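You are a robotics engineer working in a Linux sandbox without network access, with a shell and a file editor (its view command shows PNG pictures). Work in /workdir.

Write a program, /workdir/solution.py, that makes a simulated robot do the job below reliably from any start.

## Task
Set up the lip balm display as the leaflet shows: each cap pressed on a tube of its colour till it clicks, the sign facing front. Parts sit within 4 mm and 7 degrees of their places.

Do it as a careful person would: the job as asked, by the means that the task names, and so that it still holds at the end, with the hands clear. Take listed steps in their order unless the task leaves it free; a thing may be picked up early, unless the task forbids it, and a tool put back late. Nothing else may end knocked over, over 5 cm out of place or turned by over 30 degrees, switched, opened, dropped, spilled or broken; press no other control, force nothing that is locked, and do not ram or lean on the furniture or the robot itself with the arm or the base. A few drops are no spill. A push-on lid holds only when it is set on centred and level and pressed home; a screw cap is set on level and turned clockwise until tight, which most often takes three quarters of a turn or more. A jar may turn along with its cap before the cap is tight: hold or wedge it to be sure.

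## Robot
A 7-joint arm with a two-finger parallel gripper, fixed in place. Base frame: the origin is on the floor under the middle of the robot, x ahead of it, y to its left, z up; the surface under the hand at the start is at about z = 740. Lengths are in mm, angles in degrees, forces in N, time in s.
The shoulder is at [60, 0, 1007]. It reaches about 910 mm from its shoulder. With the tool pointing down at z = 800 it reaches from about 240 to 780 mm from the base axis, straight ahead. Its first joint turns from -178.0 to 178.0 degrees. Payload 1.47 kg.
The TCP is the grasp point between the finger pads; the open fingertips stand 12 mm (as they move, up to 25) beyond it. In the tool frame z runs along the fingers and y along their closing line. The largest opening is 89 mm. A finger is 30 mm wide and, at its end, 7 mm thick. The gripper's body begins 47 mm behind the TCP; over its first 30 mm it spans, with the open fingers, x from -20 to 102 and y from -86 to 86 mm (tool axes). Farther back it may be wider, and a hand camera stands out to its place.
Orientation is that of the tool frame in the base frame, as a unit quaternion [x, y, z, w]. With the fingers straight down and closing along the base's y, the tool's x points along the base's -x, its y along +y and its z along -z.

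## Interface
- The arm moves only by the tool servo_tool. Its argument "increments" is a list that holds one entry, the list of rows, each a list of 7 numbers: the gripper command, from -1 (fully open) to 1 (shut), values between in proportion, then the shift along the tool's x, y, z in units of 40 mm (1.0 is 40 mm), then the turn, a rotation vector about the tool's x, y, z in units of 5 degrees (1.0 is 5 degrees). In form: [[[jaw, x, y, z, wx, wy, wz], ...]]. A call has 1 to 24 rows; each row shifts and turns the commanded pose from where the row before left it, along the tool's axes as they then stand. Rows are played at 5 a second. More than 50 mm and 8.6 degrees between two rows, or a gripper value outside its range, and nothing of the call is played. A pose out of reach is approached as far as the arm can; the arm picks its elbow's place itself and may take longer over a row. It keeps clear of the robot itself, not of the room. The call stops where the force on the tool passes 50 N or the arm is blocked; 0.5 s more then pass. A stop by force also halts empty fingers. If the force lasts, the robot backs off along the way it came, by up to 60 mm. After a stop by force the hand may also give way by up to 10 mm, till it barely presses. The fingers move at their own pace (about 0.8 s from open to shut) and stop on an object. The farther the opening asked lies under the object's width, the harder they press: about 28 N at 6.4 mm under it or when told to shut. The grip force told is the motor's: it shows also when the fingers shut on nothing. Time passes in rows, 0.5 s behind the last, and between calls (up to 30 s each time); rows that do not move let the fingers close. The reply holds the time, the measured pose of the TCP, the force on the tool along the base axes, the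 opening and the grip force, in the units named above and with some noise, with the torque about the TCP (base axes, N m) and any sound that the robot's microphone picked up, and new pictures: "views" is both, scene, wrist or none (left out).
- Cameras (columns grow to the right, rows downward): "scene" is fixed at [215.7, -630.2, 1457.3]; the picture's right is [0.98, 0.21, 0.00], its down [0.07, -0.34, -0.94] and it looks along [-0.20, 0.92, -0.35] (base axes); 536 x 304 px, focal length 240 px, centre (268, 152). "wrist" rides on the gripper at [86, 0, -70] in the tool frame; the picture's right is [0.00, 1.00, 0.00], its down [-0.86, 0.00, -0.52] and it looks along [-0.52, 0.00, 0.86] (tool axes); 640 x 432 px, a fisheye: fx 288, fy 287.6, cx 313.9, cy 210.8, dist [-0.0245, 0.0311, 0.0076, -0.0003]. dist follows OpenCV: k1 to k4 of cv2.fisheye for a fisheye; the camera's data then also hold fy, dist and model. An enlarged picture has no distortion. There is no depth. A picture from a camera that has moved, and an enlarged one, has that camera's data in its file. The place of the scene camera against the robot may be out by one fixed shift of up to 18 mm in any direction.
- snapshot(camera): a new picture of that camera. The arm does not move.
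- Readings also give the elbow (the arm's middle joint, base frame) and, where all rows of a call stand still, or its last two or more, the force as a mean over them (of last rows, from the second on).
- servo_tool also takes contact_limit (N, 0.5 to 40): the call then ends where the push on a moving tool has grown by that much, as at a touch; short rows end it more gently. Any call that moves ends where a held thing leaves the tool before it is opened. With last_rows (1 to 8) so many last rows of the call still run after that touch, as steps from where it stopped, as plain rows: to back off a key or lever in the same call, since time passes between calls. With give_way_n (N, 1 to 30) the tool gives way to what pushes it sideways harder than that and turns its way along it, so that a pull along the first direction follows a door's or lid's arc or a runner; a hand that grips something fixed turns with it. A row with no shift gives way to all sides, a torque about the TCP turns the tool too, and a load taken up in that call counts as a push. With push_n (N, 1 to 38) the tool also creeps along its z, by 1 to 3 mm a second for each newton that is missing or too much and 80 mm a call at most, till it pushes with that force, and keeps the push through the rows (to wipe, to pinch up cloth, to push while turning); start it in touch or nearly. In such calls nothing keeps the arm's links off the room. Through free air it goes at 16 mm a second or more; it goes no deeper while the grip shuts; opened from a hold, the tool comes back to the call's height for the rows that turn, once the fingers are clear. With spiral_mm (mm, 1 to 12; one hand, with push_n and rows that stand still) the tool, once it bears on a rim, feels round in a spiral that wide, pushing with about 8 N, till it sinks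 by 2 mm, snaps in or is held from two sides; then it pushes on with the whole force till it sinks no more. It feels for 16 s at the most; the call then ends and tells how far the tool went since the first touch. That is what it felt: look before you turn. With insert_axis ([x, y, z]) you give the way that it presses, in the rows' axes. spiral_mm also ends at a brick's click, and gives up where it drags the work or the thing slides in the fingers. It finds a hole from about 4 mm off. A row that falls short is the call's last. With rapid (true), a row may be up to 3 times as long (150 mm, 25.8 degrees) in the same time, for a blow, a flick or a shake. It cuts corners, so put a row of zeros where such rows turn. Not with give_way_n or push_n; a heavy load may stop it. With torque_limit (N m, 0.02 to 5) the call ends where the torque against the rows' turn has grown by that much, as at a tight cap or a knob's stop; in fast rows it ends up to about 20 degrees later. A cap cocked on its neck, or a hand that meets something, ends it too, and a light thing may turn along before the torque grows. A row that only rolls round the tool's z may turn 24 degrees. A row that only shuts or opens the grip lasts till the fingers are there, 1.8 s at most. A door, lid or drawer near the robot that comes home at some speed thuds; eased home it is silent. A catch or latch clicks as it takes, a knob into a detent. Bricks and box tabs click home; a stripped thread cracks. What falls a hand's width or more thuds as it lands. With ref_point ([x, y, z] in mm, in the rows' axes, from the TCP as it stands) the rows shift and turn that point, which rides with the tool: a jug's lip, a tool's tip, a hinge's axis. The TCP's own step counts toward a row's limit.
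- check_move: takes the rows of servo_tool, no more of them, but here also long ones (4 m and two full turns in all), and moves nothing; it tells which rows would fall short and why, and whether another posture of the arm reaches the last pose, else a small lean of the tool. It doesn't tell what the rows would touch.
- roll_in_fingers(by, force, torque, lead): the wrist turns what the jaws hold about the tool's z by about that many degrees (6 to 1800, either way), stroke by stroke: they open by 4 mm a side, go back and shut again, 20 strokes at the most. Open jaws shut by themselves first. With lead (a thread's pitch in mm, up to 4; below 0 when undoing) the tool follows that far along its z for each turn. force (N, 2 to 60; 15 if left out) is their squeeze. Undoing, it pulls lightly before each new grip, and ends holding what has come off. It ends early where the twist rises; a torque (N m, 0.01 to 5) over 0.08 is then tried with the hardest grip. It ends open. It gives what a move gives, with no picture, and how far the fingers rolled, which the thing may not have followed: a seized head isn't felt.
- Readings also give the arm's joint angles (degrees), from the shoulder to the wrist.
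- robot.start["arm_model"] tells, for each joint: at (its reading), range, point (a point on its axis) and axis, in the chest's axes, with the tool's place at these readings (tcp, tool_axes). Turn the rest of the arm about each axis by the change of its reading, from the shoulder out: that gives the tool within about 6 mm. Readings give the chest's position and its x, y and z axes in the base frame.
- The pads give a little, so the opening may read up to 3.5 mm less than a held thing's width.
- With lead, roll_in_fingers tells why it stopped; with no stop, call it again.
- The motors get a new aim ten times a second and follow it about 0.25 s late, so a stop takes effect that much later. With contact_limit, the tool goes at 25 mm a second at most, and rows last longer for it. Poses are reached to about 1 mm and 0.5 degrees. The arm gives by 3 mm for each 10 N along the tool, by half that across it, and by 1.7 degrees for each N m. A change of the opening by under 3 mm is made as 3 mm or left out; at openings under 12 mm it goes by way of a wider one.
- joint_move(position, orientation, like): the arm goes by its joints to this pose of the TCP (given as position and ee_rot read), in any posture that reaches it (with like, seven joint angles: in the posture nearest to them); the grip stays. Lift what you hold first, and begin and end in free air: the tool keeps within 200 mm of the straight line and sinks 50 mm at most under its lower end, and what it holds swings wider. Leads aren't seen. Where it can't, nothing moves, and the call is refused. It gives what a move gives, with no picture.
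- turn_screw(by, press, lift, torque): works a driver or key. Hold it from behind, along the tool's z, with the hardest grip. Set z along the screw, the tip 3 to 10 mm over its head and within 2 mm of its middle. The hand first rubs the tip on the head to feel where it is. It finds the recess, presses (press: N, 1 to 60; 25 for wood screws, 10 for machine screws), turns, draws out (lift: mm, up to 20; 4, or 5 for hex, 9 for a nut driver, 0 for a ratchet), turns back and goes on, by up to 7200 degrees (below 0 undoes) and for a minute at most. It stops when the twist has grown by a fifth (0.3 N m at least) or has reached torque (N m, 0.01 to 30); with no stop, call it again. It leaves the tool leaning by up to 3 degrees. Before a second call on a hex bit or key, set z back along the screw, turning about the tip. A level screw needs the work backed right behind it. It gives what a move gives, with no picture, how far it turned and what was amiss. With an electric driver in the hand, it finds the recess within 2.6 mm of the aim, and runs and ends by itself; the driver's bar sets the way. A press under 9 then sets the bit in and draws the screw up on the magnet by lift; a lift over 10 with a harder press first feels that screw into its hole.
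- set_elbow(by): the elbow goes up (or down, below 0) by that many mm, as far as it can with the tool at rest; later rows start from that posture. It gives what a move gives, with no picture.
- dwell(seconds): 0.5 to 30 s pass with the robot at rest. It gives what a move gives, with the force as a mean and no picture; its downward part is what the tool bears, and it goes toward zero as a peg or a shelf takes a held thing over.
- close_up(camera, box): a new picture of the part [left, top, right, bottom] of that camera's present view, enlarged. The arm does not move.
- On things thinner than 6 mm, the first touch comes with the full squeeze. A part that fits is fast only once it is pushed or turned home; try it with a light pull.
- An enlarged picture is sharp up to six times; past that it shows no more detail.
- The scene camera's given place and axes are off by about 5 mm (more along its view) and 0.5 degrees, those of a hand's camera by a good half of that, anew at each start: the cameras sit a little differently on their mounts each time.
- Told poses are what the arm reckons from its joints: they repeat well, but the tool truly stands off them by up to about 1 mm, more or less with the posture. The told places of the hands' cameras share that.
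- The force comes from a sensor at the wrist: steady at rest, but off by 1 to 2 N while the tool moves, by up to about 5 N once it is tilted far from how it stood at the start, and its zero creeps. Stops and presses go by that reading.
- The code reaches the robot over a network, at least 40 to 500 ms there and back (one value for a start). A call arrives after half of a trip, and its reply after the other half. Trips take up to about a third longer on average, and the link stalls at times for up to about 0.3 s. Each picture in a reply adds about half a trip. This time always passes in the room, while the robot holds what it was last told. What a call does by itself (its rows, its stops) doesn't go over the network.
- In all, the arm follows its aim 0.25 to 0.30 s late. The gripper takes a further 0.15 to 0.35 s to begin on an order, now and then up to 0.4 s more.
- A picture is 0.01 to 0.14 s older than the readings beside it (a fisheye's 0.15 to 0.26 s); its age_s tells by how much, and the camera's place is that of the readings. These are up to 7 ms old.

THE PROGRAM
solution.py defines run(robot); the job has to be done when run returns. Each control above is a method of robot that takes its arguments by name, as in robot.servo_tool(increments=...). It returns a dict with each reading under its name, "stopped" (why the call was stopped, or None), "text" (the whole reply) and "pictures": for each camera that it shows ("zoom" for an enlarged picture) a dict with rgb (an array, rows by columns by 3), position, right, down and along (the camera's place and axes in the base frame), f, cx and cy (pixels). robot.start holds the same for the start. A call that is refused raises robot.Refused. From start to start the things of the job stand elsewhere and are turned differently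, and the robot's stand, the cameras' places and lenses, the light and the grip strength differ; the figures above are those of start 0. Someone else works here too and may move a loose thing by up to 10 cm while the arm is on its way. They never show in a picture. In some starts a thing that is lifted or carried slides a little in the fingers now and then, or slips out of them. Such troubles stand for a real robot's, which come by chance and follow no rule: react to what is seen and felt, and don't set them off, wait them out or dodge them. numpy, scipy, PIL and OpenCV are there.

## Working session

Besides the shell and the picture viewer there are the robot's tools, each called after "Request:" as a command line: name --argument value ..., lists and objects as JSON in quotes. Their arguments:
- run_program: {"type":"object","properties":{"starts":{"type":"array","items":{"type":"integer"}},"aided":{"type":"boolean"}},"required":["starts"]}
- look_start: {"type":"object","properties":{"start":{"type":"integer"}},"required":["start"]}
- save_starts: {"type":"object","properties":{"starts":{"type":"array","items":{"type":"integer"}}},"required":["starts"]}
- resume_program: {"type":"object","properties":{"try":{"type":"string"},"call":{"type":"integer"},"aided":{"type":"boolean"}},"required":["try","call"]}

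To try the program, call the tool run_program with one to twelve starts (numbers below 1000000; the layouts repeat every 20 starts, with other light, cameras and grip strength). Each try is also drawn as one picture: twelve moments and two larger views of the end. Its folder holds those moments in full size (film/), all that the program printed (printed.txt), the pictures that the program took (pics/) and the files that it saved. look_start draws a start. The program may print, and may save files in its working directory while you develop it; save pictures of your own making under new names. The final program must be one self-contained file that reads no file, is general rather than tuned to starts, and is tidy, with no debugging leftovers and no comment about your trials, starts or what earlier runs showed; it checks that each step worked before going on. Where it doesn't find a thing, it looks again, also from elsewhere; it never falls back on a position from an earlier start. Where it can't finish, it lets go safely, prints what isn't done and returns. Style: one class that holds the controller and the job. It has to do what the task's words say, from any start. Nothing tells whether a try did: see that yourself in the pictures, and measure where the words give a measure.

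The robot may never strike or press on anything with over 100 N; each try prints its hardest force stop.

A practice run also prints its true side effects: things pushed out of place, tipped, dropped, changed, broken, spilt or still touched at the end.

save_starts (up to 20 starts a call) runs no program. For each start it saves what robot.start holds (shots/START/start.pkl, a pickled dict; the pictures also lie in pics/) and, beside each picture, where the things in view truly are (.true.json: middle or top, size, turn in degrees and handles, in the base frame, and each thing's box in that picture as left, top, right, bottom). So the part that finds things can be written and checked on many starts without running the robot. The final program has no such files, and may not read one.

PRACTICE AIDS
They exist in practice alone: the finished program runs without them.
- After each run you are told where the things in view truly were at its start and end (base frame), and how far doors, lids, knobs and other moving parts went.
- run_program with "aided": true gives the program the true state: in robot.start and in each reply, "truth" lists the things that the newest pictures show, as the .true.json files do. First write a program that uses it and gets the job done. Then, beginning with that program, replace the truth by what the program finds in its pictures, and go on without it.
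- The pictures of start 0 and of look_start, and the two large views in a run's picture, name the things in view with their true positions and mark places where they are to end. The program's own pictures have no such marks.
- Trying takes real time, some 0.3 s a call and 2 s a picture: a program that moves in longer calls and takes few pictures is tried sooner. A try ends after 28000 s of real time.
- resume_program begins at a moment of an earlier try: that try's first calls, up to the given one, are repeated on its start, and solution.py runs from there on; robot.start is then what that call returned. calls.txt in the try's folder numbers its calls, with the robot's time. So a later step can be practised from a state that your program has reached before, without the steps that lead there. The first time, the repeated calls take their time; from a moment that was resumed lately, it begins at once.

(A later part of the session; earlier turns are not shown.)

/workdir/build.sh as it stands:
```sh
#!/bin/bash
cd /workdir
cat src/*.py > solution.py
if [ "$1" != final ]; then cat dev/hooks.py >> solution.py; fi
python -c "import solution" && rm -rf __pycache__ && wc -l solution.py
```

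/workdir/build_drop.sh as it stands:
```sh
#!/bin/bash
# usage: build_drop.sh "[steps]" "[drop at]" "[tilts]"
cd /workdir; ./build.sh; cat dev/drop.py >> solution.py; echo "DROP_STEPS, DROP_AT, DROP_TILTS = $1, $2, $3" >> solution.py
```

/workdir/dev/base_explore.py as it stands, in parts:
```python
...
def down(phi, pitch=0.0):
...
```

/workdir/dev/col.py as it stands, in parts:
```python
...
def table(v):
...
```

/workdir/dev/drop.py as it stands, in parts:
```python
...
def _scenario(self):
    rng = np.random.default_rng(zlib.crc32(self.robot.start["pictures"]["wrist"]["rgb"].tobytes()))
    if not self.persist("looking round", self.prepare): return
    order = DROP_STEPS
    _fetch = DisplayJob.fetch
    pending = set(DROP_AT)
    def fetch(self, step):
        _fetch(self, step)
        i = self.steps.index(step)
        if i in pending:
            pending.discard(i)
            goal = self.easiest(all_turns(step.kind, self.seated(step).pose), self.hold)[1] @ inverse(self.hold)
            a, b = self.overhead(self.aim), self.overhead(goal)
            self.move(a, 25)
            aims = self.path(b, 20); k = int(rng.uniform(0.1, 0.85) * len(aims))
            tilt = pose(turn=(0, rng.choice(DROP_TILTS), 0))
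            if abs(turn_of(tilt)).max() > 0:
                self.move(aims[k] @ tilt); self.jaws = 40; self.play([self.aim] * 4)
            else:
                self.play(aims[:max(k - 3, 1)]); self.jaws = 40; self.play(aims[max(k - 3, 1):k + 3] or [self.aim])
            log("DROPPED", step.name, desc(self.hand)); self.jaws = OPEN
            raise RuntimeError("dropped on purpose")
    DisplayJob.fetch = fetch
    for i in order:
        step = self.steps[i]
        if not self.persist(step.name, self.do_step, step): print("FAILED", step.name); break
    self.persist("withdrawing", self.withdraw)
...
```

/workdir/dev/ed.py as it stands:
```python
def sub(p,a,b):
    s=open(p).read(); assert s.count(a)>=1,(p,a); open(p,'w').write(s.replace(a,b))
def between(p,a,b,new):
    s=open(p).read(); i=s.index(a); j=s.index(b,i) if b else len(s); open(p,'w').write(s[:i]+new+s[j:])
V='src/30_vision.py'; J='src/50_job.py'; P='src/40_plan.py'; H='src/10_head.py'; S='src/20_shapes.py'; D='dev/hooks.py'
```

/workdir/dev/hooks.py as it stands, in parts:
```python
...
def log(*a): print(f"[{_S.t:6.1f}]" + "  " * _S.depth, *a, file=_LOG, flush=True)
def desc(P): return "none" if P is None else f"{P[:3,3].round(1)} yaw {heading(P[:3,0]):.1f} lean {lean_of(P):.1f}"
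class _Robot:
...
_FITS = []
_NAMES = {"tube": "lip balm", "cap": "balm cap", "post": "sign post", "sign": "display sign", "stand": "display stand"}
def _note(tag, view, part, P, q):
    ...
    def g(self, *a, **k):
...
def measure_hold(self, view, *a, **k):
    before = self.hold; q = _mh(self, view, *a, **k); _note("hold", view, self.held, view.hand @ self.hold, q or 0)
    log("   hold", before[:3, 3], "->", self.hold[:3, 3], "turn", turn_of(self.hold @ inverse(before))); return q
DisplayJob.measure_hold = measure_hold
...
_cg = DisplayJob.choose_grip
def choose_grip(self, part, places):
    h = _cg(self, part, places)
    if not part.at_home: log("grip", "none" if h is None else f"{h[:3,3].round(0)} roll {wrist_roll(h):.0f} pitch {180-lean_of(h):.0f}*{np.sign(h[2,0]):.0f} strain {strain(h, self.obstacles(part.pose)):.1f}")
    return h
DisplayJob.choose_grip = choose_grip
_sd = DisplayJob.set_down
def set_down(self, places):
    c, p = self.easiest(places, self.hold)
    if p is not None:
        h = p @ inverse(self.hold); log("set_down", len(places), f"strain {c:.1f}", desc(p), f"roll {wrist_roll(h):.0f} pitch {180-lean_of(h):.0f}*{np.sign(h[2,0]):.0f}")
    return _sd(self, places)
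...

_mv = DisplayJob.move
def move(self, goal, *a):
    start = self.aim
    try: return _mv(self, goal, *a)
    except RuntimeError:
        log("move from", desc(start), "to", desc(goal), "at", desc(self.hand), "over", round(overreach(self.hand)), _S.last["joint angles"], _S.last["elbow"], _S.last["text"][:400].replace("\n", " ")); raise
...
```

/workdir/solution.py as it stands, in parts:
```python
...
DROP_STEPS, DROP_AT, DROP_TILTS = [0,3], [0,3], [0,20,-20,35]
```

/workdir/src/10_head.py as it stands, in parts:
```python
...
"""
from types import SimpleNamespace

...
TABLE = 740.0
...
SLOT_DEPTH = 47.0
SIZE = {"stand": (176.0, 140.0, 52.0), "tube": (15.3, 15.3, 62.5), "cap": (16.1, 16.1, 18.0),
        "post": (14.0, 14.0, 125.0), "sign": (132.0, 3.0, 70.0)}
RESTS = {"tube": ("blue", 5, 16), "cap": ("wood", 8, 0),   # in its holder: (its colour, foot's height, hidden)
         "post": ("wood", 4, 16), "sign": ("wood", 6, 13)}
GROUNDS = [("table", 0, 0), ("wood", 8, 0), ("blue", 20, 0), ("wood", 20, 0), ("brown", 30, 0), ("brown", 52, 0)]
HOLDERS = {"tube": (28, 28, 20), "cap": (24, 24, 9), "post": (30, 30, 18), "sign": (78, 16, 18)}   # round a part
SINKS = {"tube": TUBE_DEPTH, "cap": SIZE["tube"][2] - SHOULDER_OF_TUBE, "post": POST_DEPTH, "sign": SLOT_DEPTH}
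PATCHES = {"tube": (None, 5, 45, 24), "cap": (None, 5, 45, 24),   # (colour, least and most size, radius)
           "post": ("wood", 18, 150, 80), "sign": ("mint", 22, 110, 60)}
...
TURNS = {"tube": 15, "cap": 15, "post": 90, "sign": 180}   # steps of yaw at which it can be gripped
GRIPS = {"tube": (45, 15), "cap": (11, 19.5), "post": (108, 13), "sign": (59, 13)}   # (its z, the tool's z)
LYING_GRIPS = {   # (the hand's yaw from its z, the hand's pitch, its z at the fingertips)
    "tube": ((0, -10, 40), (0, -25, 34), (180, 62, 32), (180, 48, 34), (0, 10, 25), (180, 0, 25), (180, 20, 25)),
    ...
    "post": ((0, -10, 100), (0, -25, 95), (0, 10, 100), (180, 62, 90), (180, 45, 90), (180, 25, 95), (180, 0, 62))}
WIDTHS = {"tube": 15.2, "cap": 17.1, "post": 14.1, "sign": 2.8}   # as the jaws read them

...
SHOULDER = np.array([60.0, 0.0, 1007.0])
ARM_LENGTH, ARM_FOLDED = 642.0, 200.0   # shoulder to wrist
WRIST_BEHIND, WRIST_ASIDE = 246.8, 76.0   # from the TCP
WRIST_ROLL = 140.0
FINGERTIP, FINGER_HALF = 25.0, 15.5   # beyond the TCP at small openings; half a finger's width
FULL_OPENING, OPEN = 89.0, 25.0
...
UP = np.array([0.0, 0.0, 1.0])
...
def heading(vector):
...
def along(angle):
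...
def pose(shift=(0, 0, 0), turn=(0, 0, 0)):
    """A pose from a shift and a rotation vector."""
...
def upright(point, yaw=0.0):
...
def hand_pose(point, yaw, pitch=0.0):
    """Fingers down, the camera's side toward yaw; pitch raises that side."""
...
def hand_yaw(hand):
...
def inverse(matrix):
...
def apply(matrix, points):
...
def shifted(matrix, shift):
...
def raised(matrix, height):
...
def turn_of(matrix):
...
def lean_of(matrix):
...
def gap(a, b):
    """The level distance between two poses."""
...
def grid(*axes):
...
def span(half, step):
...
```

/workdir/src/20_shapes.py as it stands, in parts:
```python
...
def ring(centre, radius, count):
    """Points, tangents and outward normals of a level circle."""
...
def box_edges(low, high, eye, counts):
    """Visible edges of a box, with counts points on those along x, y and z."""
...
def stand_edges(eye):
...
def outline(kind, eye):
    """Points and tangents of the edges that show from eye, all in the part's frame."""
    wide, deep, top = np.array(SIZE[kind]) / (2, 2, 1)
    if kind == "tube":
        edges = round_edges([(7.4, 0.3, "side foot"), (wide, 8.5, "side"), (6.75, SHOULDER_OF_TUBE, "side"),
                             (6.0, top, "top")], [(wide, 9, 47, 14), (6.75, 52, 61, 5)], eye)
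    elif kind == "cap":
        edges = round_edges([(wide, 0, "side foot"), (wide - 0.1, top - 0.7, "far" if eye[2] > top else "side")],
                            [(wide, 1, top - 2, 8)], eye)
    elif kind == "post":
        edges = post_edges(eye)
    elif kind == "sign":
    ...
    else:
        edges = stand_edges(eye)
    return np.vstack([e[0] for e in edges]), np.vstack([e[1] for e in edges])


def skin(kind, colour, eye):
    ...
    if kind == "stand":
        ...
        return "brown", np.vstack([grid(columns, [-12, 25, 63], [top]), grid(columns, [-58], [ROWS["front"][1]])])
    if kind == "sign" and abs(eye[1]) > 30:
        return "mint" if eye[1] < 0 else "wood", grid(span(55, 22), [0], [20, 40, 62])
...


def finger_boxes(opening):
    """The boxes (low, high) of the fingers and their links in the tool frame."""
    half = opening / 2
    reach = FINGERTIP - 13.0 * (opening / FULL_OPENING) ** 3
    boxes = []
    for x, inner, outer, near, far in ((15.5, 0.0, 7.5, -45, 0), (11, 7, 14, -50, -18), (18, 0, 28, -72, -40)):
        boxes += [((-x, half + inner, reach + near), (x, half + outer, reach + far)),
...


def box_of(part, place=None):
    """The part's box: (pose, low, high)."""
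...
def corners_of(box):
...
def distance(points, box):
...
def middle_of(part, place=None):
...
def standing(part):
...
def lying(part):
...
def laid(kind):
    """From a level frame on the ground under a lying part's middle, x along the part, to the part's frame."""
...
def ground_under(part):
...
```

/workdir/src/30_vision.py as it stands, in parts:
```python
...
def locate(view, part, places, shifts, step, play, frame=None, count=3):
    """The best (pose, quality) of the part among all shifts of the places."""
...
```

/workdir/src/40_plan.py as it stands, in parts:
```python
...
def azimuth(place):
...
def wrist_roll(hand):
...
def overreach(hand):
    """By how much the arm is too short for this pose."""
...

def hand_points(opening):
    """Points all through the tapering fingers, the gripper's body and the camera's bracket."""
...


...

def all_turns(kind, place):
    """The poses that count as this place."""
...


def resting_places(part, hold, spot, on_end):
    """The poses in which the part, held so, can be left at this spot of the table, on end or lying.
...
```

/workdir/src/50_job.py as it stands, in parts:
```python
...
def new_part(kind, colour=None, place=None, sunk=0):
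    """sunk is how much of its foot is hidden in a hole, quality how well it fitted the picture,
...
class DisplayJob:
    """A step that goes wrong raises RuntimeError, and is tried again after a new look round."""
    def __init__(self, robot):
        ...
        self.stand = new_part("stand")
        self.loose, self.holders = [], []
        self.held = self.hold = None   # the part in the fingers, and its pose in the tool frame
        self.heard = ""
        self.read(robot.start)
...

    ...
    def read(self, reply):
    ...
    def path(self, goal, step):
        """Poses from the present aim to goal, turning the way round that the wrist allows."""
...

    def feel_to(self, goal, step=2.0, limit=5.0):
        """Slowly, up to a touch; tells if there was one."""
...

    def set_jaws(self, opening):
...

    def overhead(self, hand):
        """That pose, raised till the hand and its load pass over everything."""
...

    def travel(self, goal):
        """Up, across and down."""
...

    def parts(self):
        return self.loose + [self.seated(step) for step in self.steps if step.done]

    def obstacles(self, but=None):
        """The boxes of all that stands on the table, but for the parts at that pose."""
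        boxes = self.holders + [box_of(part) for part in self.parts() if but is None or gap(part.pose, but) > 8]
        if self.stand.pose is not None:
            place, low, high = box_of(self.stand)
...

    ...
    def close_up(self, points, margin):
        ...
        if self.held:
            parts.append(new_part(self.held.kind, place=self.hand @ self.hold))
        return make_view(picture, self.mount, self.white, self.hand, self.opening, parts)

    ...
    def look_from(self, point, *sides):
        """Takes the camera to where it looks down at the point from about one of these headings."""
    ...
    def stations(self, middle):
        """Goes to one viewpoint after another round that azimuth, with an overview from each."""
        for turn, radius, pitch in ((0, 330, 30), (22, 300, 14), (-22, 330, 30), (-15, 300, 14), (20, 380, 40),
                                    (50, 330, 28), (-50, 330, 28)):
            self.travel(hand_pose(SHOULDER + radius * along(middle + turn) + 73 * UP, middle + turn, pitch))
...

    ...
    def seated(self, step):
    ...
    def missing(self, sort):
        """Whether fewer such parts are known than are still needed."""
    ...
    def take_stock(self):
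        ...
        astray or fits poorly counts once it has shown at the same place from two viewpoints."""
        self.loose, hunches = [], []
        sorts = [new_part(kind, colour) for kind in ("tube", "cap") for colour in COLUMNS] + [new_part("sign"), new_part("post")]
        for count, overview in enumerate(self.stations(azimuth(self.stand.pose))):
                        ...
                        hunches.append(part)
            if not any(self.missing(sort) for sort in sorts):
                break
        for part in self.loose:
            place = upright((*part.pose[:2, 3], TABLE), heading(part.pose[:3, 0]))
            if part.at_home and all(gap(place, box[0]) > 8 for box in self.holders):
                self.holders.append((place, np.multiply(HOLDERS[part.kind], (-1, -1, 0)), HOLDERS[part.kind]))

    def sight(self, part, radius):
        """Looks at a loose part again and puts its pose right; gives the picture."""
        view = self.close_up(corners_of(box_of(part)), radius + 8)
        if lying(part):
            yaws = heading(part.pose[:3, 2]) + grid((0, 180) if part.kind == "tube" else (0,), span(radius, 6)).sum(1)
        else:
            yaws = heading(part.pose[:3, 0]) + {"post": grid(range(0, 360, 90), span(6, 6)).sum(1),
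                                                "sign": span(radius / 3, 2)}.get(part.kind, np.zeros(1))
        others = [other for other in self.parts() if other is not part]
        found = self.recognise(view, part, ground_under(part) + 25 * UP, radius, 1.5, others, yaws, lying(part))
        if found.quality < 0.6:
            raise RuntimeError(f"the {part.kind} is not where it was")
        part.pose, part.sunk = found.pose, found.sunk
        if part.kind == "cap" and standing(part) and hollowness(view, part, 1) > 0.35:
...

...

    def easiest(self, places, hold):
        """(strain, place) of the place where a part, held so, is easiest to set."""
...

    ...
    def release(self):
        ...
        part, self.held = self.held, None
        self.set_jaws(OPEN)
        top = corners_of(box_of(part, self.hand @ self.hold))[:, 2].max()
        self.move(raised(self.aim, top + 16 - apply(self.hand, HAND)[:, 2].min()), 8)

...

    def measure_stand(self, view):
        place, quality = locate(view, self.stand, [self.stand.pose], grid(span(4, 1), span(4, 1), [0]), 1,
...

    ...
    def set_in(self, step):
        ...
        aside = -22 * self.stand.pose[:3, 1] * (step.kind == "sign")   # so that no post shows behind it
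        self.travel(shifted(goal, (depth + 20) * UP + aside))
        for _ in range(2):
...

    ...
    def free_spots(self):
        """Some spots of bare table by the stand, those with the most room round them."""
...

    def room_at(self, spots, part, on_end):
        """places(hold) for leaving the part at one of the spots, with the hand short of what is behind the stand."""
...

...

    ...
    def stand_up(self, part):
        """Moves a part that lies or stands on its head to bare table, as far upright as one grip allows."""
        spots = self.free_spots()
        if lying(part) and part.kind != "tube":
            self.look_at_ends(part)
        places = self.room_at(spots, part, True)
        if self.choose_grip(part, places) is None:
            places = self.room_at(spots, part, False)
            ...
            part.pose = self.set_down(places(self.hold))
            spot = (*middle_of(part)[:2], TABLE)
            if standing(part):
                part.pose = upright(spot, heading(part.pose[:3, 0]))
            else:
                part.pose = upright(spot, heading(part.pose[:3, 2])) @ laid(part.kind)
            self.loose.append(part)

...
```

View /workdir/dev/out.png

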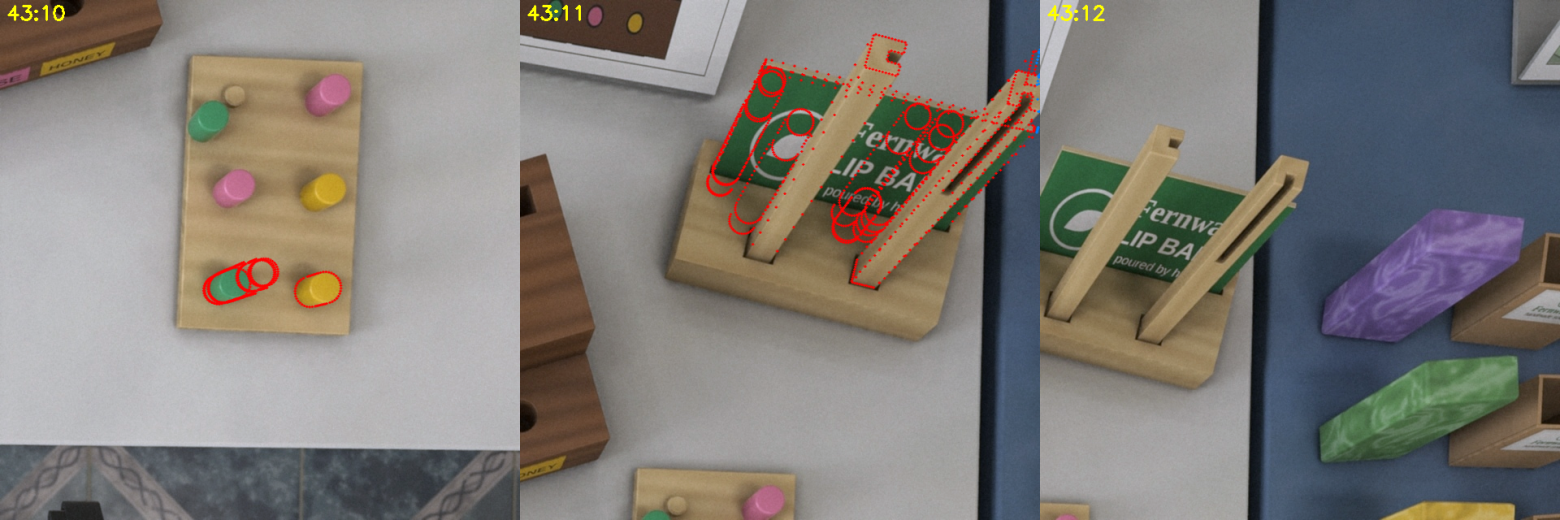

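```bash
cd /workdir && cat > /tmp/e.py <<'EOF'
exec(open('dev/ed.py').read())
between(H,'SIZE = {','SINKS =','''SIZE = {"stand": (176.0, 140.0, 52.0), "tube": (15.3, 15.3, 62.5), "cap": (16.1, 16.1, 18.0),
        "post": (14.0, 14.0, 125.0), "sign": (132.0, 3.0, 70.0),
        "block": (144.0, 90.0, 20.0), "board": (144.0, 90.0, 8.0), "rack": (150.0, 68.0, 18.0)}
HOLDERS = {"tube": "block", "cap": "board", "sign": "rack"}
RESTS = {"tube": ("blue", 5, 16), "cap": ("wood", 8, 0),   # in its holder: (its colour, foot's height, hidden)
         "post": ("wood", 4, 16), "sign": ("wood", 6, 13)}
GROUNDS = [("table", 0, 0), ("wood", 8, 0), ("blue", 20, 0), ("wood", 18, 0), ("brown", 30, 0), ("brown", 52, 0)]
''')
between(H,'LYING_GRIPS =','WIDTHS =','''RIGHTING_GRIPS = {   # of a lying part: (the hand's yaw from its z, the hand's pitch, its z at the fingertips)
    "tube": ((0, -10, 40), (0, -25, 34), (180, 62, 32), (180, 48, 34)), "cap": ((0, -10, 17.5), (180, 62, 1)),
    "post": ((0, -10, 100), (0, -25, 95), (0, 10, 100), (180, 62, 90), (180, 45, 90), (180, 25, 95))}
''')
sub(S,'''    else:
        edges = stand_edges(eye)
''','''    elif kind == "stand":
        edges = stand_edges(eye)
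    else:
        edges = box_edges((-wide, -deep, 0), (wide, deep, top), eye, (16, 12, 2))
''')
sub(S,'''    if kind == "sign" and abs(eye[1]) > 30:''','''    if kind in HOLDERS.values():
        return colour, grid(np.linspace(8 - wide, wide - 8, 7), np.linspace(6 - deep, deep - 6, 3), [top])
    if kind == "sign" and abs(eye[1]) > 30:''')
sub(S,'''def finger_boxes(opening):''','''def fingertip(opening):
    return FINGERTIP - 13.0 * (opening / FULL_OPENING) ** 3


def finger_boxes(opening):''')
sub(S,'''    half = opening / 2
    reach = FINGERTIP - 13.0 * (opening / FULL_OPENING) ** 3
    boxes = []
''','''    half, reach, boxes = opening / 2, fingertip(opening), []
''')
between(P,'def hand_points(','def all_turns(','''@lru_cache
def hand_points(opening=OPEN):
    """Points all through the tapering fingers, the gripper's body and the camera's bracket."""
    fingers = [(x, side * (opening / 2 + share * np.interp(up, (0, 18, 34, 40), (7.5, 14, 17, 28))), fingertip(opening) - up)
               for x, side, share, up in grid(span(FINGER_HALF, FINGER_HALF / 2), (-1, 1), (0, 0.5, 1), range(0, 73, 4))]
    body = [grid(np.linspace(back, 104, 12), np.linspace(-66, 66, 12), depths)
            for back, depths in ((-22, (-47, -62)), (-48, (-77, -100, -130, -160)))]
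    return np.vstack([fingers, *body])


def lowest(hand):
    return apply(hand, hand_points())[:, 2].min()


def strain(hand, boxes, opening=OPEN):
    """How awkward a pose of the hand is among these obstacles; infinite if it can't be taken."""
    unfolded = gap(hand @ pose((0, 0, -WRIST_BEHIND)), pose(SHOULDER)) - ARM_FOLDED
    if overreach(hand) > 0 or unfolded < 0 or abs(wrist_roll(hand)) > WRIST_ROLL:
        return np.inf
    points = apply(hand, hand_points(opening))
    if points[:, 2].min() < TABLE + 1:
        return np.inf
    clear = min([distance(points, box).min() for box in boxes if distance(hand[:3, 3], box) < 210], default=99)
    if clear < 1:
        return np.inf
    return ((wrist_roll(hand) / 130) ** 2 + (max(14 - clear, 0) / 4) ** 2 + (180 - lean_of(hand)) / 20
            + max(overreach(hand) + 12, 0) / 8 + max(60 - unfolded, 0) / 30)


def headroom(points, box, margin):
    """How far the points must rise to pass over the box with that margin."""
    heights = corners_of(box)[:, 2]
    near = distance(points * (1, 1, 0) + heights.mean() * UP, box) < margin
    return heights.max() + margin - points[near, 2].min(initial=np.inf)


def make_grip(part, hand, hold, cost=0.0):
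    """hold is the part's pose in the tool frame, cost how awkward the grip is in itself."""
    by_ends = abs(hold[1, 2]) > 0.7
    width = SIZE[part.kind][2] if by_ends else WIDTHS[part.kind]
    return SimpleNamespace(hand=hand, hold=hold, cost=cost, width=width, opening=width + 8 if by_ends else OPEN)


def low_grip(part, shift, yaw, pitch, width=0.0, cost=0.0):
    """The grip with the fingertips just over the ground, at that shift from under the part."""
    tips = ground_under(part) + shift + (2.5 + FINGER_HALF * abs(np.sin(np.radians(pitch)))) * UP
    hand = hand_pose(tips, yaw, pitch) @ pose((0, 0, -fingertip(width)))
    return make_grip(part, hand, inverse(hand) @ part.pose, cost)


def lying_grips(part):
    """Grips that can stand the part up, and others, by its flanks or its ends, that can only move it."""
    axis, length = heading(part.pose[:3, 2]), SIZE[part.kind][2]
    ways = [low_grip(part, (at - length / 2) * along(axis), axis + turn, pitch) for turn, pitch, at in RIGHTING_GRIPS[part.kind]]
    for yaw in (axis, axis + 180):
        for at in np.linspace(5 - length / 2, length / 2 - 5, 2 + int(length / 30)):
            ways += [low_grip(part, at * along(axis) + ahead * along(yaw), yaw, pitch, cost=1)
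                     for pitch, ahead in ((0, 0), (0, -11), (0, 11), (20, 10), (40, 12))]
        if length < FULL_OPENING - 8:
            ways += [low_grip(part, aside * along(yaw + 90), yaw + 90, 0, length, 2 + abs(aside) / 6)
                     for aside in (0, -9, 9, -12, 12)]
    return ways


def grips(part):
    """The ways to take the part."""
    if lying(part):
        return lying_grips(part)
    (height, depth), is_sign = GRIPS[part.kind], part.kind == "sign"
    place = upright(part.pose[:3, 3] if standing(part) else ground_under(part), heading(part.pose[:3, 0]))
    ways = [] if standing(part) else [low_grip(part, 8 * along(yaw), yaw, -10) for yaw in range(0, 360, 15)]
    for yaw, pitch, aside, lean in grid(np.arange(0, 360, TURNS[part.kind]), (0, 12, 24), span(1, 1), span(3.5 * is_sign, 3.5)):
        back = FINGER_HALF * np.tan(np.radians(pitch)) * (part.kind == "cap")
        grip = hand_pose((0, 0, height), yaw, pitch) @ pose((aside * (20 if is_sign else 8), 0, -depth - back))
        hand = place @ pose(turn=(lean, 0, 0)) @ grip
        hold = inverse(grip) if standing(part) else inverse(hand) @ part.pose
        ways.append(make_grip(part, hand, hold, abs(aside) * (0.05 if is_sign else 5)))
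    return ways


''')
between(P,'def resting_places(',None,'''def righted_places(part, hold, spot):
    """The poses in which the part, held so, can be left to stand at this spot of the table. A cap is
    left tilted, to keep the hand off the table, and tips the rest of the way: from lying onto its
    foot, from its head onto its side."""
    pitch = np.degrees(np.arctan2(hold[0, 2], -hold[2, 2]))
    if part.kind == "cap" and (-30 < pitch < 82 or 160 < pitch < 175):
        pitch = np.clip(pitch, -12, 64)
    if abs(hold[1, 2]) > 0.7 or not -70 < pitch < 105:
        return []
    places = [hand_pose((0, 0, 0), yaw, pitch) @ hold for yaw in azimuth(pose(spot)) + span(80, 20)]
    rims = np.vstack([ring((0, 0, z), SIZE[part.kind][0] / 2, 12)[0] for z in (0, SIZE[part.kind][2])])
    return [shifted(place, spot - (*middle_of(part, place)[:2], apply(place, rims)[:, 2].min())) for place in places]


def moved_places(part, hold, spot):
    """The poses at this spot of the table in which the part rests as it did; if lying, across the arm's reach."""
    rest = inverse(upright(ground_under(part), heading(part.pose[:3, 2 * lying(part)]))) @ part.pose
    turns = (-110, -90, -70, 70, 90, 110) if lying(part) else range(0, 360, 45)
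    return [upright(spot, azimuth(pose(spot)) + turn) @ rest for turn in turns]
''')
sub(H,'from types import SimpleNamespace','from functools import lru_cache\nfrom types import SimpleNamespace')

# ---- job
sub(J,'''        self.loose, self.holders = [], []
        self.held = self.hold = None   # the part in the fingers, and its pose in the tool frame
''','''        self.loose, self.holders = [], {}
        self.held = self.grip = None   # the part in the fingers, and how it was taken
''')
between(J,'    def move(self, goal','    def feel_to(','''    def follow(self, aims):
        """Through free air."""
        stop = self.play(aims + aims[-1:])
        if "left the tool" in stop and not self.held:
            self.move(aims[-1])
        elif stop or np.linalg.norm((self.hand - aims[-1])[:3, 3]) > 10:
            raise RuntimeError(f"a move fell short ({stop or 'out of reach'})")

    def move(self, goal, step=35.0):
        self.follow(self.path(goal, step))

''')
between(J,'    def overhead(self, hand):','    def travel(','''    def bulk(self):
        """Points through the hand and its load, in the tool frame."""
        if not self.held:
            return hand_points()
        _, low, high = box_of(self.held)
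        load = grid(*[np.linspace(a, b, 2 + int((b - a) / 15)) for a, b in zip(low, high)])
        return np.vstack([hand_points(), apply(self.grip.hold, load)])

    def overhead(self, hand):
        """That pose, raised till the hand and its load pass over everything."""
        tops = [corners_of(box)[:, 2].max() for box in self.obstacles()] + [TABLE + SIZE["post"][2] + 5]
        return raised(hand, max(max(tops) + 15 - apply(hand, self.bulk())[:, 2].min(), 0))

''')
sub(J,'''    def parts(self):''','''    def carry(self, goal):
        """Takes the held part to goal gently, and low over what lies on the way."""
        aims, boxes = [self.aim] + self.path(goal, 14), self.obstacles()
        needs = [max(TABLE + 32 - points[:, 2].min(), 0, *[headroom(points, box, 12) for box in boxes])
                 for points in (apply(aim, self.bulk()) for aim in aims)]
        lifts = [max(need - 12 * max(abs(i - j) - 1, 0) for j, need in enumerate(needs)) for i in range(len(aims))]
        self.move(raised(self.aim, lifts[0]), 12)
        self.follow([raised(aim, lift) for aim, lift in zip(aims[1:], lifts[1:])])
        if lifts[-1] > 1:
            self.move(goal, 8)

    def parts(self):''')
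sub(J,"        boxes = self.holders + [box_of(part) for part in self.parts() if but is None or gap(part.pose, but) > 8]\n",
"""        boxes = [box_of(part) for part in self.parts() if but is None or gap(part.pose, but) > 8]
        boxes += [(place, low + 1.5, high - (1.5, 1.5, 0)) for place, low, high in map(box_of, self.holders.values())]
""")
sub(J,"parts.append(new_part(self.held.kind, place=self.hand @ self.hold))","parts.append(new_part(self.held.kind, place=self.hand @ self.grip.hold))")
between(J,'''            if not any(self.missing(sort) for sort in sorts):
                break
''','    def sight(','''            for part in self.loose:
                if part.at_home and part.kind in HOLDERS:
                    self.find_holder(overview, part, holders)
            self.holders.update(holders)
            if not any(self.missing(sort) for sort in sorts):
                break

    def find_holder(self, view, part, holders):
        """Adds the part's holder to holders, unless it is there already."""
        holder = new_part(HOLDERS[part.kind], RESTS[part.kind][0])
        if holder.kind not in holders:
            places = [upright((*part.pose[:2, 3], TABLE), yaw) for yaw in range(0, 180, 5)]
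            holder.pose, quality = locate(view, holder, places, grid(span(68, 4), span(68, 4), [0]), 4,
                                          (10, 10, 0.01, 0.01, 0.01, 5))
            if quality > 0.5:
                holders[holder.kind] = holder

''')
sub(J,"        self.loose, hunches = [], []\n","        self.loose, hunches, holders = [], [], {}\n")
between(J,'    def easiest(','    def measure_stand(','''    def easiest(self, places, grip):
        """(strain, place) of the place where a part, held so, is easiest to set."""
        return min(((strain(place @ inverse(grip.hold), self.obstacles(place), grip.opening), place) for place in places),
                   key=lambda choice: choice[0], default=(np.inf, None))

    def choose_grip(self, part, places):
        """The easiest grip that takes the part and can set it at one of places(hold), or None."""
        boxes, least, best = self.obstacles(part.pose), np.inf, None
        options = [(grip.cost + strain(grip.hand, boxes, grip.opening), grip) for grip in grips(part)]
        for cost, grip in sorted(options, key=lambda option: option[0]):
            if cost >= least or best and TURNS[part.kind] < 90 and not lying(part):
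                break
            cost += self.easiest(places(grip.hold), grip)[0]
            if cost < least:
                least, best = cost, grip
        return best

    def pick(self, part, *choices):
        """Takes the part for the first of the choices (see choose_grip) that it can be gripped for, looking
        at it on the way and again just before the fingers go round it. Gives that choice's places, or None
        if the part turns out to stand the other way up."""
        def plan():
            return next(((grip, places) for places in choices if (grip := self.choose_grip(part, places))), (None, None))
        self.jaws, was_standing, is_sign = OPEN, standing(part), part.kind == "sign"
        grip, places = plan()
        if grip is None or is_sign:
            self.look_from(middle_of(part), *(heading(part.pose[:3, 1]) + np.array([0, 180])))
        else:
            self.travel(self.overhead(grip.hand))
        self.sight(part, 24)
        if standing(part) != was_standing:
            return None
        grip, places = plan()
        if grip is None:
            raise RuntimeError(f"the {part.kind} can't be gripped where it is")
        self.jaws = grip.opening
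        if np.linalg.norm(turn_of(inverse(grip.hand) @ self.aim)) > 20 or gap(grip.hand, self.aim) > 30:
            self.travel(self.overhead(grip.hand))
        self.move(raised(grip.hand, corners_of(box_of(part))[:, 2].max() + 16 - lowest(grip.hand)), 20)
        self.sight(part, 3 if is_sign else 10)
        self.grip = min(grips(part), key=lambda other: np.linalg.norm((other.hand - grip.hand) * (100, 100, 100, 1)))
        if self.easiest(places(self.grip.hold), self.grip)[0] == np.inf:
            raise RuntimeError(f"the {part.kind} needs another grip")
        self.take(part)
        return places(self.grip.hold)

    def take(self, part):
        """Lowers the fingers round the part, shuts them and lifts it."""
        hand = self.grip.hand
        self.move(raised(hand, self.aim[2, 3] - hand[2, 3] - 8), 10)
        if self.feel_to(hand, 4 if standing(part) else 2):
            if self.hand[2, 3] > hand[2, 3] + 3:
                raise RuntimeError(f"the fingers met something on the way to the {part.kind}")
            self.move(raised(self.aim, 1.5))
        self.set_jaws(0)
        self.held, self.loose = part, [other for other in self.loose if other is not part]
        self.grip.hold = pose((inverse(self.hand) @ hand)[:3, 3] * (1, 0, 1)) @ self.grip.hold
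        self.check_hold()
        lift, part.sunk = part.sunk + 8, 0
        self.move(raised(self.aim, lift), 5)

    def release(self):
        """Opens the fingers and draws them up clear of the part."""
        part, self.held = self.held, None
        self.set_jaws(self.grip.opening)
        top = corners_of(box_of(part, self.hand @ self.grip.hold))[:, 2].max()
        self.move(raised(self.aim, top + 16 - lowest(self.hand)), 8)

    def holding(self):
        return self.held is not None and abs(self.opening - self.grip.width) < min(3, self.grip.width / 2)

    def check_hold(self):
        if not self.holding():
            raise RuntimeError(f"the {self.held.kind} is not in the fingers")

    def measure_hold(self, view):
        """Finds how the part sits in the fingers: much as it was taken, or slid down."""
        self.check_hold()
        place = view.hand @ self.grip.hold
        frame = upright(apply(view.hand, (0, 0, GRIPS[self.held.kind][1])), hand_yaw(view.hand))
        for drops, play in ((np.arange(0, 12, 0.7), 1.0), (np.zeros(1), 0.1)):
            shifts = grid(span(6, 0.5), span(1.4, 0.7), -drops) @ frame[:3, :3].T
            found, quality = locate(view, self.held, [place], shifts, 0.7, (1, 0.5, play, 0.3, 0.3, 0.4), frame, 1)
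            if found[2, 3] < place[2, 3] - 2:
                break
        self.grip.hold = inverse(view.hand) @ found
        return quality

''')
s=open(J).read()
s=s.replace("self.easiest(all_turns(step.kind, self.seated(step).pose), self.hold)","self.easiest(all_turns(step.kind, self.seated(step).pose), self.grip)").replace("self.easiest(places, self.hold)","self.easiest(places, self.grip)")
s=s.replace("self.hold)","self.grip.hold)")
open(J,'w').write(s)
sub(J,"        self.travel(shifted(goal, (depth + 20) * UP + aside))","        self.carry(shifted(goal, (depth + 20) * UP + aside))")
between(J,'    def room_at(','    def set_down(','''    def room_at(self, spots, part, posing):
        """places(hold) for leaving the part at one of the spots, with the hand short of what is behind the stand."""
        outward, boxes = along(azimuth(self.stand.pose)), self.obstacles(part.pose)

        def fits(place, hold):
            line = apply(place, grid([0], [0], np.linspace(0, SIZE[part.kind][2], 8)))
            behind = (apply(place @ inverse(hold), hand_points()) - self.stand.pose[:3, 3]) @ outward
            return behind.max() < 130 and min(distance(line, box).min() for box in boxes) > 25
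        return lambda hold: [place for spot in spots for place in posing(part, hold, spot) if fits(place, hold)]

''')
between(J,'''        places = self.room_at(spots, part, True)
''','''            spot = (*middle_of''','''        places = self.pick(part, self.room_at(spots, part, righted_places), self.room_at(spots, part, moved_places))
        if places:
            part.pose = self.set_down(places)
''')
sub(J,'''            if standing(part):
                part.pose = upright(spot, heading(part.pose[:3, 0]))
            else:
                part.pose = upright(spot, heading(part.pose[:3, 2])) @ laid(part.kind)
''','''            if standing(part):
                part.pose = upright(spot, heading(part.pose[:3, 0]))
            elif lying(part):
                part.pose = upright(spot, heading(part.pose[:3, 2])) @ laid(part.kind)
''')
sub(J,'''            spots = self.free_spots()
            self.set_down(self.room_at(spots, part, True)(self.grip.hold) or self.room_at(spots, part, False)(self.grip.hold))
''','''            self.set_down(self.room_at(self.free_spots(), part, moved_places)(self.grip.hold))
''')
sub(J,'''            self.set_jaws(OPEN)
        self.move(self.overhead(self.aim), 10)''','''            self.set_jaws(self.grip.opening if self.grip else OPEN)
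        self.move(self.overhead(self.aim), 10)''')
sub(J,'''        """Goes to one viewpoint after another round that azimuth, with an overview from each."""
''','''        """Goes to one viewpoint after another round that azimuth, with an overview from each."""
        self.jaws = 0 if self.held else OPEN
''')
# ---- hooks
sub(D,'before = self.hold;','before = self.grip.hold;'); sub(D,'view.hand @ self.hold','view.hand @ self.grip.hold'); sub(D,'self.hold[:3, 3], "turn", turn_of(self.hold @','self.grip.hold[:3, 3], "turn", turn_of(self.grip.hold @')
sub(D,'''    h = _cg(self, part, places)
    if not part.at_home: log("grip", "none" if h is None else f"{h[:3,3].round(0)} roll {wrist_roll(h):.0f} pitch {180-lean_of(h):.0f}*{np.sign(h[2,0]):.0f} strain {strain(h, self.obstacles(part.pose)):.1f}")
    return h''','''    g = _cg(self, part, places); h = g and g.hand
    if not part.at_home or not standing(part): log("grip", "none" if g is None else f"{h[:3,3].round(0)} roll {wrist_roll(h):.0f} pitch {180-lean_of(h):.0f}*{np.sign(h[2,0]):.0f} open {g.opening} cost {g.cost} strain {strain(h, self.obstacles(part.pose), g.opening):.1f}")
    if g is None: pickle.dump((vars(part), [vars(p) for p in self.parts()], self.obstacles(part.pose)), open("nogrip.pkl", "wb"))
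    return g''')
sub(D,'self.easiest(places, self.hold)','self.easiest(places, self.grip)'); sub(D,'inverse(self.hold)','inverse(self.grip.hold)')
sub(D,'"stand": "display stand"}','"stand": "display stand", "block": "pouring block", "board": "cap board", "rack": "sign holder"}')
between(D,'_mv = DisplayJob.move',None,'''_mv = DisplayJob.follow
def follow(self, aims):
    start, goal = self.aim, aims[-1]
    try: return _mv(self, aims)
    except RuntimeError:
        log("move from", desc(start), "to", desc(goal), "at", desc(self.hand), "over", round(overreach(self.hand)), _S.last["joint angles"], _S.last["elbow"], _S.last["text"][:400].replace("\\n", " ")); raise
DisplayJob.follow = follow
''')
between('dev/drop.py','    _fetch = DisplayJob.fetch','    for i in order','''    pending = set(DROP_AT)
    _carry, _follow, _do = DisplayJob.carry, DisplayJob.follow, DisplayJob.set_in
    def set_in(self, step):
        _S.drop = self.steps.index(step) in pending; pending.discard(self.steps.index(step)); _S.follows = 0
        return _do(self, step)
    def follow(self, aims):
        if getattr(_S, "drop", False):
            _S.follows += 1
            if _S.follows == 2:
                _S.drop = False; k = int(rng.uniform(0.1, 0.9) * len(aims)); tilt = rng.choice(DROP_TILTS)
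                if tilt:
                    self.play(aims[:k + 1]); self.move(raised(self.aim, DROP_LIFT) @ pose(turn=(0, tilt, 0))); self.jaws = 40; self.play([self.aim] * 4)
                else:
                    self.play(aims[:max(k - 2, 1)]); self.jaws = 40; self.play(aims[max(k - 2, 1):k + 4] or [self.aim])
                log("DROPPED", self.held.kind, desc(self.hand @ self.grip.hold)); self.jaws = OPEN
                raise RuntimeError("dropped on purpose")
        return _follow(self, aims)
    DisplayJob.set_in, DisplayJob.follow = set_in, follow
''')
EOF
python /tmp/e.py && grep -n "HAND\b\|self\.hold\b" src/*.py; sed -i 's/DROP_TILTS = $1, $2, $3/DROP_TILTS, DROP_LIFT = $1, $2, $3, ${4:-15}/' build_drop.sh; ./build_drop.sh "[0,1,2,3,4,5]" "[0,1,2,3,4,5]" "[0]"
```

```text
1467 solution.py
```

Request:
run_program --starts '[44,45,47,48]' --aided true

```text
start 44: the program ran to its end; ended at 891 s after 503 calls; force stops 0; side effects: none; picture: runs/022_start44/film.png
truly, at the start (base frame, mm): display stand middle [459.0, 263.0, 766.0], turned 52.0 degrees; mint lip balm middle [354.0, 425.0, 776.0], turned -99.0 degrees; rose lip balm middle [286.0, 415.0, 776.0], turned -74.0 degrees; honey lip balm middle [349.0, 493.0, 776.0], turned -49.0 degrees; mint lip balm middle [322.0, 386.0, 776.0], turned -24.0 degrees; rose lip balm middle [385.0, 464.0, 776.0], turned 1.0 degrees; honey lip balm middle [318.0, 454.0, 776.0], turned 26.0 degrees; sign post middle [669.0, 212.0, 806.0], turned -56.0 degrees; sign post middle [702.0, 163.0, 806.0], turned -146.0 degrees; display sign middle [716.0, 208.0, 781.0], turned -56.0 degrees; balm cap middle [492.0, 58.0, 757.0], turned 148.0 degrees; balm cap middle [584.0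, 119.0, 757.0], turned 148.0 degrees; balm cap middle [557.0, 76.0, 757.0], turned 148.0 degrees; balm cap middle [536.0, 158.0, 757.0], turned 115.0 degrees; balm cap middle [509.0, 123.0, 757.0], turned 138.0 degrees; balm cap middle [531.0, 34.0, 757.0], turned 148.0 degrees
truly, at the end (base frame, mm): display stand middle [459.0, 263.0, 766.0], turned 52.0 degrees; mint lip balm middle [354.0, 425.0, 776.0], turned -99.0 degrees; honey lip balm middle [349.0, 493.0, 776.0], turned -49.0 degrees; mint lip balm middle [430.0, 230.0, 803.0], turned 4.0 degrees; rose lip balm middle [457.0, 264.0, 803.0], turned 34.0 degrees; honey lip balm middle [485.0, 301.0, 803.0], turned -41.0 degrees; sign post middle [669.0, 212.0, 806.0], turned -56.0 degrees; sign post middle [702.0, 163.0, 806.0], turned -146.0 degrees; display sign middle [716.0, 208.0, 781.0], turned -56.0 degrees; balm cap middle [451.0, 169.0, 779.0], turned 174.0 degrees; balm cap middle [584.0, 119.0, 757.0], turned 148.0 degrees; balm cap middle [557.0, 76.0, 757.0], turned 148.0 degrees; balm cap middle [536.0, 158.0, 757.0], turned 115.0 degrees; balm cap middle [509.0, 123.0, 757.0], turned 138.0 degrees; balm cap middle [531.0, 34.0, 757.0], turned 148.0 degrees; cap board middle [538.0, 88.0, 746.0], turned -32.0 degrees
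mint tube of the back row: dropped on purpose
rose tube of the back row: dropped on purpose
rose tube of the back row: the tube is not where it was
honey tube of the back row: dropped on purpose
mint cap of the back row: dropped on purpose
mint cap of the back row: a move fell short (out of reach)
mint cap of the back row: a move fell short (out of reach)
mint cap of the back row: a move fell short (out of reach)
mint cap of the back row: a move fell short (out of reach)
mint cap of the back row: a move fell short (out of reach)
FAILED mint cap of the back row
withdrawing: a move fell short (out of reach)
withdrawing: a move fell short (out of reach)
withdrawing: a move fell short (out of reach)
withdrawing: a move fell short (out of reach)
withdrawing: a move fell short (out of reach)
withdrawing: a move fell short (out of reach)

start 45: the program ran to its end; ended at 883 s after 470 calls; force stops 0; side effects: none; picture: runs/022_start45/film.png
truly, at the start (base frame, mm): display stand middle [474.0, 286.0, 766.0], turned 64.0 degrees; mint lip balm middle [380.0, 439.0, 776.0], turned -120.0 degrees; rose lip balm middle [314.0, 454.0, 776.0], turned -95.0 degrees; honey lip balm middle [400.0, 504.0, 776.0], turned -70.0 degrees; mint lip balm middle [337.0, 414.0, 776.0], turned -45.0 degrees; rose lip balm middle [423.0, 464.0, 776.0], turned -20.0 degrees; honey lip balm middle [357.0, 479.0, 776.0], turned 5.0 degrees; sign post middle [679.0, 248.0, 806.0], turned -44.0 degrees; sign post middle [723.0, 206.0, 806.0], turned -134.0 degrees; display sign middle [726.0, 253.0, 781.0], turned -44.0 degrees; balm cap middle [509.0, 75.0, 757.0], turned 122.0 degrees; balm cap middle [618.0, 89.0, 757.0], turned 122.0 degrees; balm cap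 middle [576.0, 63.0, 757.0], turned 122.0 degrees; balm cap middle [594.0, 128.0, 757.0], turned 122.0 degrees; balm cap middle [538.0, 111.0, 757.0], turned -65.0 degrees; balm cap middle [517.0, 37.0, 757.0], turned 142.0 degrees
truly, at the end (base frame, mm): display stand middle [474.0, 286.0, 766.0], turned 64.0 degrees; mint lip balm middle [380.0, 439.0, 776.0], turned -120.0 degrees; rose lip balm middle [473.0, 287.0, 803.0], turned -55.0 degrees; honey lip balm middle [493.0, 328.0, 803.0], turned -107.0 degrees; mint lip balm middle [453.0, 247.0, 803.0], turned 1.0 degrees; rose lip balm middle [423.0, 464.0, 776.0], turned -20.0 degrees; honey lip balm middle [496.0, 396.0, 748.0], turned -103.0 degrees; sign post middle [679.0, 248.0, 806.0], turned -44.0 degrees; sign post middle [723.0, 206.0, 806.0], turned -134.0 degrees; display sign middle [726.0, 253.0, 781.0], turned -44.0 degrees; balm cap middle [260.0, 345.0, 748.0], turned 109.0 degrees; balm cap middle [618.0, 89.0, 757.0], turned 122.0 degrees; balm cap middle [576.0, 63.0, 757.0], turned 122.0 degrees; balm cap middle [594.0, 128.0, 757.0], turned 122.0 degrees; balm cap middle [538.0, 111.0, 757.0], turned -65.0 degrees; balm cap middle [517.0, 37.0, 757.0], turned 142.0 degrees
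mint tube of the back row: dropped on purpose
rose tube of the back row: dropped on purpose
honey tube of the back row: dropped on purpose
mint cap of the back row: dropped on purpose
mint cap of the back row: a move fell short (out of reach)
mint cap of the back row: a move fell short (out of reach)
mint cap of the back row: a move fell short (out of reach)
mint cap of the back row: a move fell short (out of reach)
mint cap of the back row: a move fell short (out of reach)
FAILED mint cap of the back row
withdrawing: a move fell short (out of reach)
withdrawing: a move fell short (out of reach)
withdrawing: a move fell short (out of reach)
withdrawing: a move fell short (out of reach)
withdrawing: a move fell short (out of reach)
withdrawing: a move fell short (out of reach)

start 47: the program ran to its end; ended at 2140 s after 1099 calls; force stops 0; side effects: none; picture: runs/022_start47/film.png
truly, at the start (base frame, mm): display stand middle [437.0, -237.0, 766.0], turned 8.0 degrees; mint lip balm middle [311.0, -90.0, 776.0], turned -161.0 degrees; rose lip balm middle [270.0, -35.0, 776.0], turned -136.0 degrees; honey lip balm middle [369.0, -54.0, 776.0], turned -111.0 degrees; mint lip balm middle [262.0, -80.0, 776.0], turned -86.0 degrees; rose lip balm middle [360.0, -99.0, 776.0], turned -61.0 degrees; honey lip balm middle [319.0, -45.0, 776.0], turned -36.0 degrees; sign post middle [475.0, -411.0, 806.0], turned -87.0 degrees; sign post middle [478.0, -471.0, 806.0], turned -177.0 degrees; display sign middle [513.0, -439.0, 781.0], turned -87.0 degrees; balm cap middle [262.0, -346.0, 757.0], turned 106.0 degrees; balm cap middle [354.0, -406.0, 757.0], turned 94.0 degrees; balm cap middle [304.0, -409.0, 757.0], turned 94.0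 degrees; balm cap middle [351.0, -360.0, 757.0], turned 94.0 degrees; balm cap middle [301.0, -363.0, 757.0], turned 94.0 degrees; balm cap middle [254.0, -412.0, 757.0], turned 94.0 degrees
truly, at the end (base frame, mm): display stand middle [437.0, -237.0, 766.0], turned 8.0 degrees; mint lip balm middle [311.0, -90.0, 776.0], turned -161.0 degrees; rose lip balm middle [270.0, -35.0, 776.0], turned -136.0 degrees; honey lip balm middle [482.0, -229.0, 803.0], turned -103.0 degrees; mint lip balm middle [393.0, -241.0, 803.0], turned -110.0 degrees; rose lip balm middle [437.0, -234.0, 803.0], turned -95.0 degrees; honey lip balm middle [353.0, -146.0, 758.0], turned -13.0 degrees; sign post middle [475.0, -411.0, 806.0], turned -87.0 degrees; sign post middle [478.0, -471.0, 806.0], turned -177.0 degrees; display sign middle [513.0, -439.0, 781.0], turned -87.0 degrees; balm cap middle [393.0, -241.0, 830.0], turned -72.0 degrees; balm cap middle [354.0, -406.0, 757.0], turned 94.0 degrees; balm cap middle [304.0, -409.0, 757.0], turned 94.0 degrees; balm cap middle [351.0, -360.0, 757.0], turned 94.0 degrees; balm cap middle [437.0, -234.0, 831.0], turned -87.0 degrees; balm cap middle [267.0, -395.0, 756.0], turned 112.0 degrees
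mint tube of the back row: dropped on purpose
rose tube of the back row: dropped on purpose
honey tube of the back row: dropped on purpose
mint cap of the back row: dropped on purpose
rose cap of the back row: dropped on purpose
honey cap of the back row: dropped on purpose
honey cap of the back row: a move fell short (out of reach)
honey cap of the back row: a move fell short (out of reach)
honey cap of the back row: a move fell short (out of reach)
honey cap of the back row: a move fell short (out of reach)
honey cap of the back row: a move fell short (out of reach)
FAILED honey cap of the back row
withdrawing: a move fell short (out of reach)
withdrawing: a move fell short (out of reach)
withdrawing: a move fell short (out of reach)
withdrawing: a move fell short (out of reach)
withdrawing: a move fell short (out of reach)
withdrawing: a move fell short (out of reach)

start 48: the program ran to its end; ended at 1330 s after 713 calls; force stops 0; side effects: balm tube on the floor; picture: runs/022_start48/film.png
truly, at the start (base frame, mm): display stand middle [420.0, 242.0, 766.0], turned -108.0 degrees; mint lip balm middle [307.0, 390.0, 776.0], turned -79.0 degrees; rose lip balm middle [247.0, 358.0, 776.0], turned -54.0 degrees; honey lip balm middle [279.0, 452.0, 776.0], turned -29.0 degrees; mint lip balm middle [290.0, 343.0, 776.0], turned -4.0 degrees; rose lip balm middle [323.0, 438.0, 776.0], turned 21.0 degrees; honey lip balm middle [263.0, 405.0, 776.0], turned 46.0 degrees; sign post middle [620.0, 205.0, 806.0], turned -46.0 degrees; sign post middle [661.0, 162.0, 806.0], turned -136.0 degrees; display sign middle [667.0, 209.0, 781.0], turned -46.0 degrees; balm cap middle [477.0, 82.0, 757.0], turned 138.0 degrees; balm cap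 middle [578.0, 126.0, 757.0], turned 138.0 degrees; balm cap middle [544.0, 89.0, 757.0], turned 138.0 degrees; balm cap middle [544.0, 157.0, 757.0], turned 138.0 degrees; balm cap middle [510.0, 120.0, 757.0], turned 138.0 degrees; balm cap middle [511.0, 52.0, 757.0], turned 138.0 degrees
truly, at the end (base frame, mm): display stand middle [420.0, 242.0, 766.0], turned -108.0 degrees; mint lip balm middle [307.0, 390.0, 776.0], turned -79.0 degrees; honey lip balm middle [279.0, 452.0, 776.0], turned -29.0 degrees; mint lip balm middle [436.0, 284.0, 803.0], turned 50.0 degrees; rose lip balm middle [422.0, 242.0, 803.0], turned 92.0 degrees; honey lip balm middle [408.0, 199.0, 803.0], turned 38.0 degrees; sign post middle [620.0, 205.0, 806.0], turned -46.0 degrees; sign post middle [661.0, 162.0, 806.0], turned -136.0 degrees; display sign middle [667.0, 209.0, 781.0], turned -46.0 degrees; balm cap middle [436.0, 284.0, 830.0], turned -25.0 degrees; balm cap middle [578.0, 126.0, 757.0], turned 138.0 degrees; balm cap middle [544.0, 89.0, 757.0], turned 138.0 degrees; balm cap middle [544.0, 157.0, 757.0], turned 138.0 degrees; balm cap middle [483.0, 159.0, 749.0], turned 156.0 degrees; balm cap middle [511.0, 52.0, 757.0], turned 138.0 degrees; cap board middle [527.0, 104.0, 746.0], turned -42.0 degrees
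mint tube of the back row: dropped on purpose
rose tube of the back row: dropped on purpose
honey tube of the back row: dropped on purpose
mint cap of the back row: dropped on purpose
rose cap of the back row: dropped on purpose
rose cap of the back row: the cap can't be gripped where it is
rose cap of the back row: the cap can't be gripped where it is
rose cap of the back row: the cap can't be gripped where it is
rose cap of the back row: the cap can't be gripped where it is
rose cap of the back row: the cap can't be gripped where it is
FAILED rose cap of the back row
```

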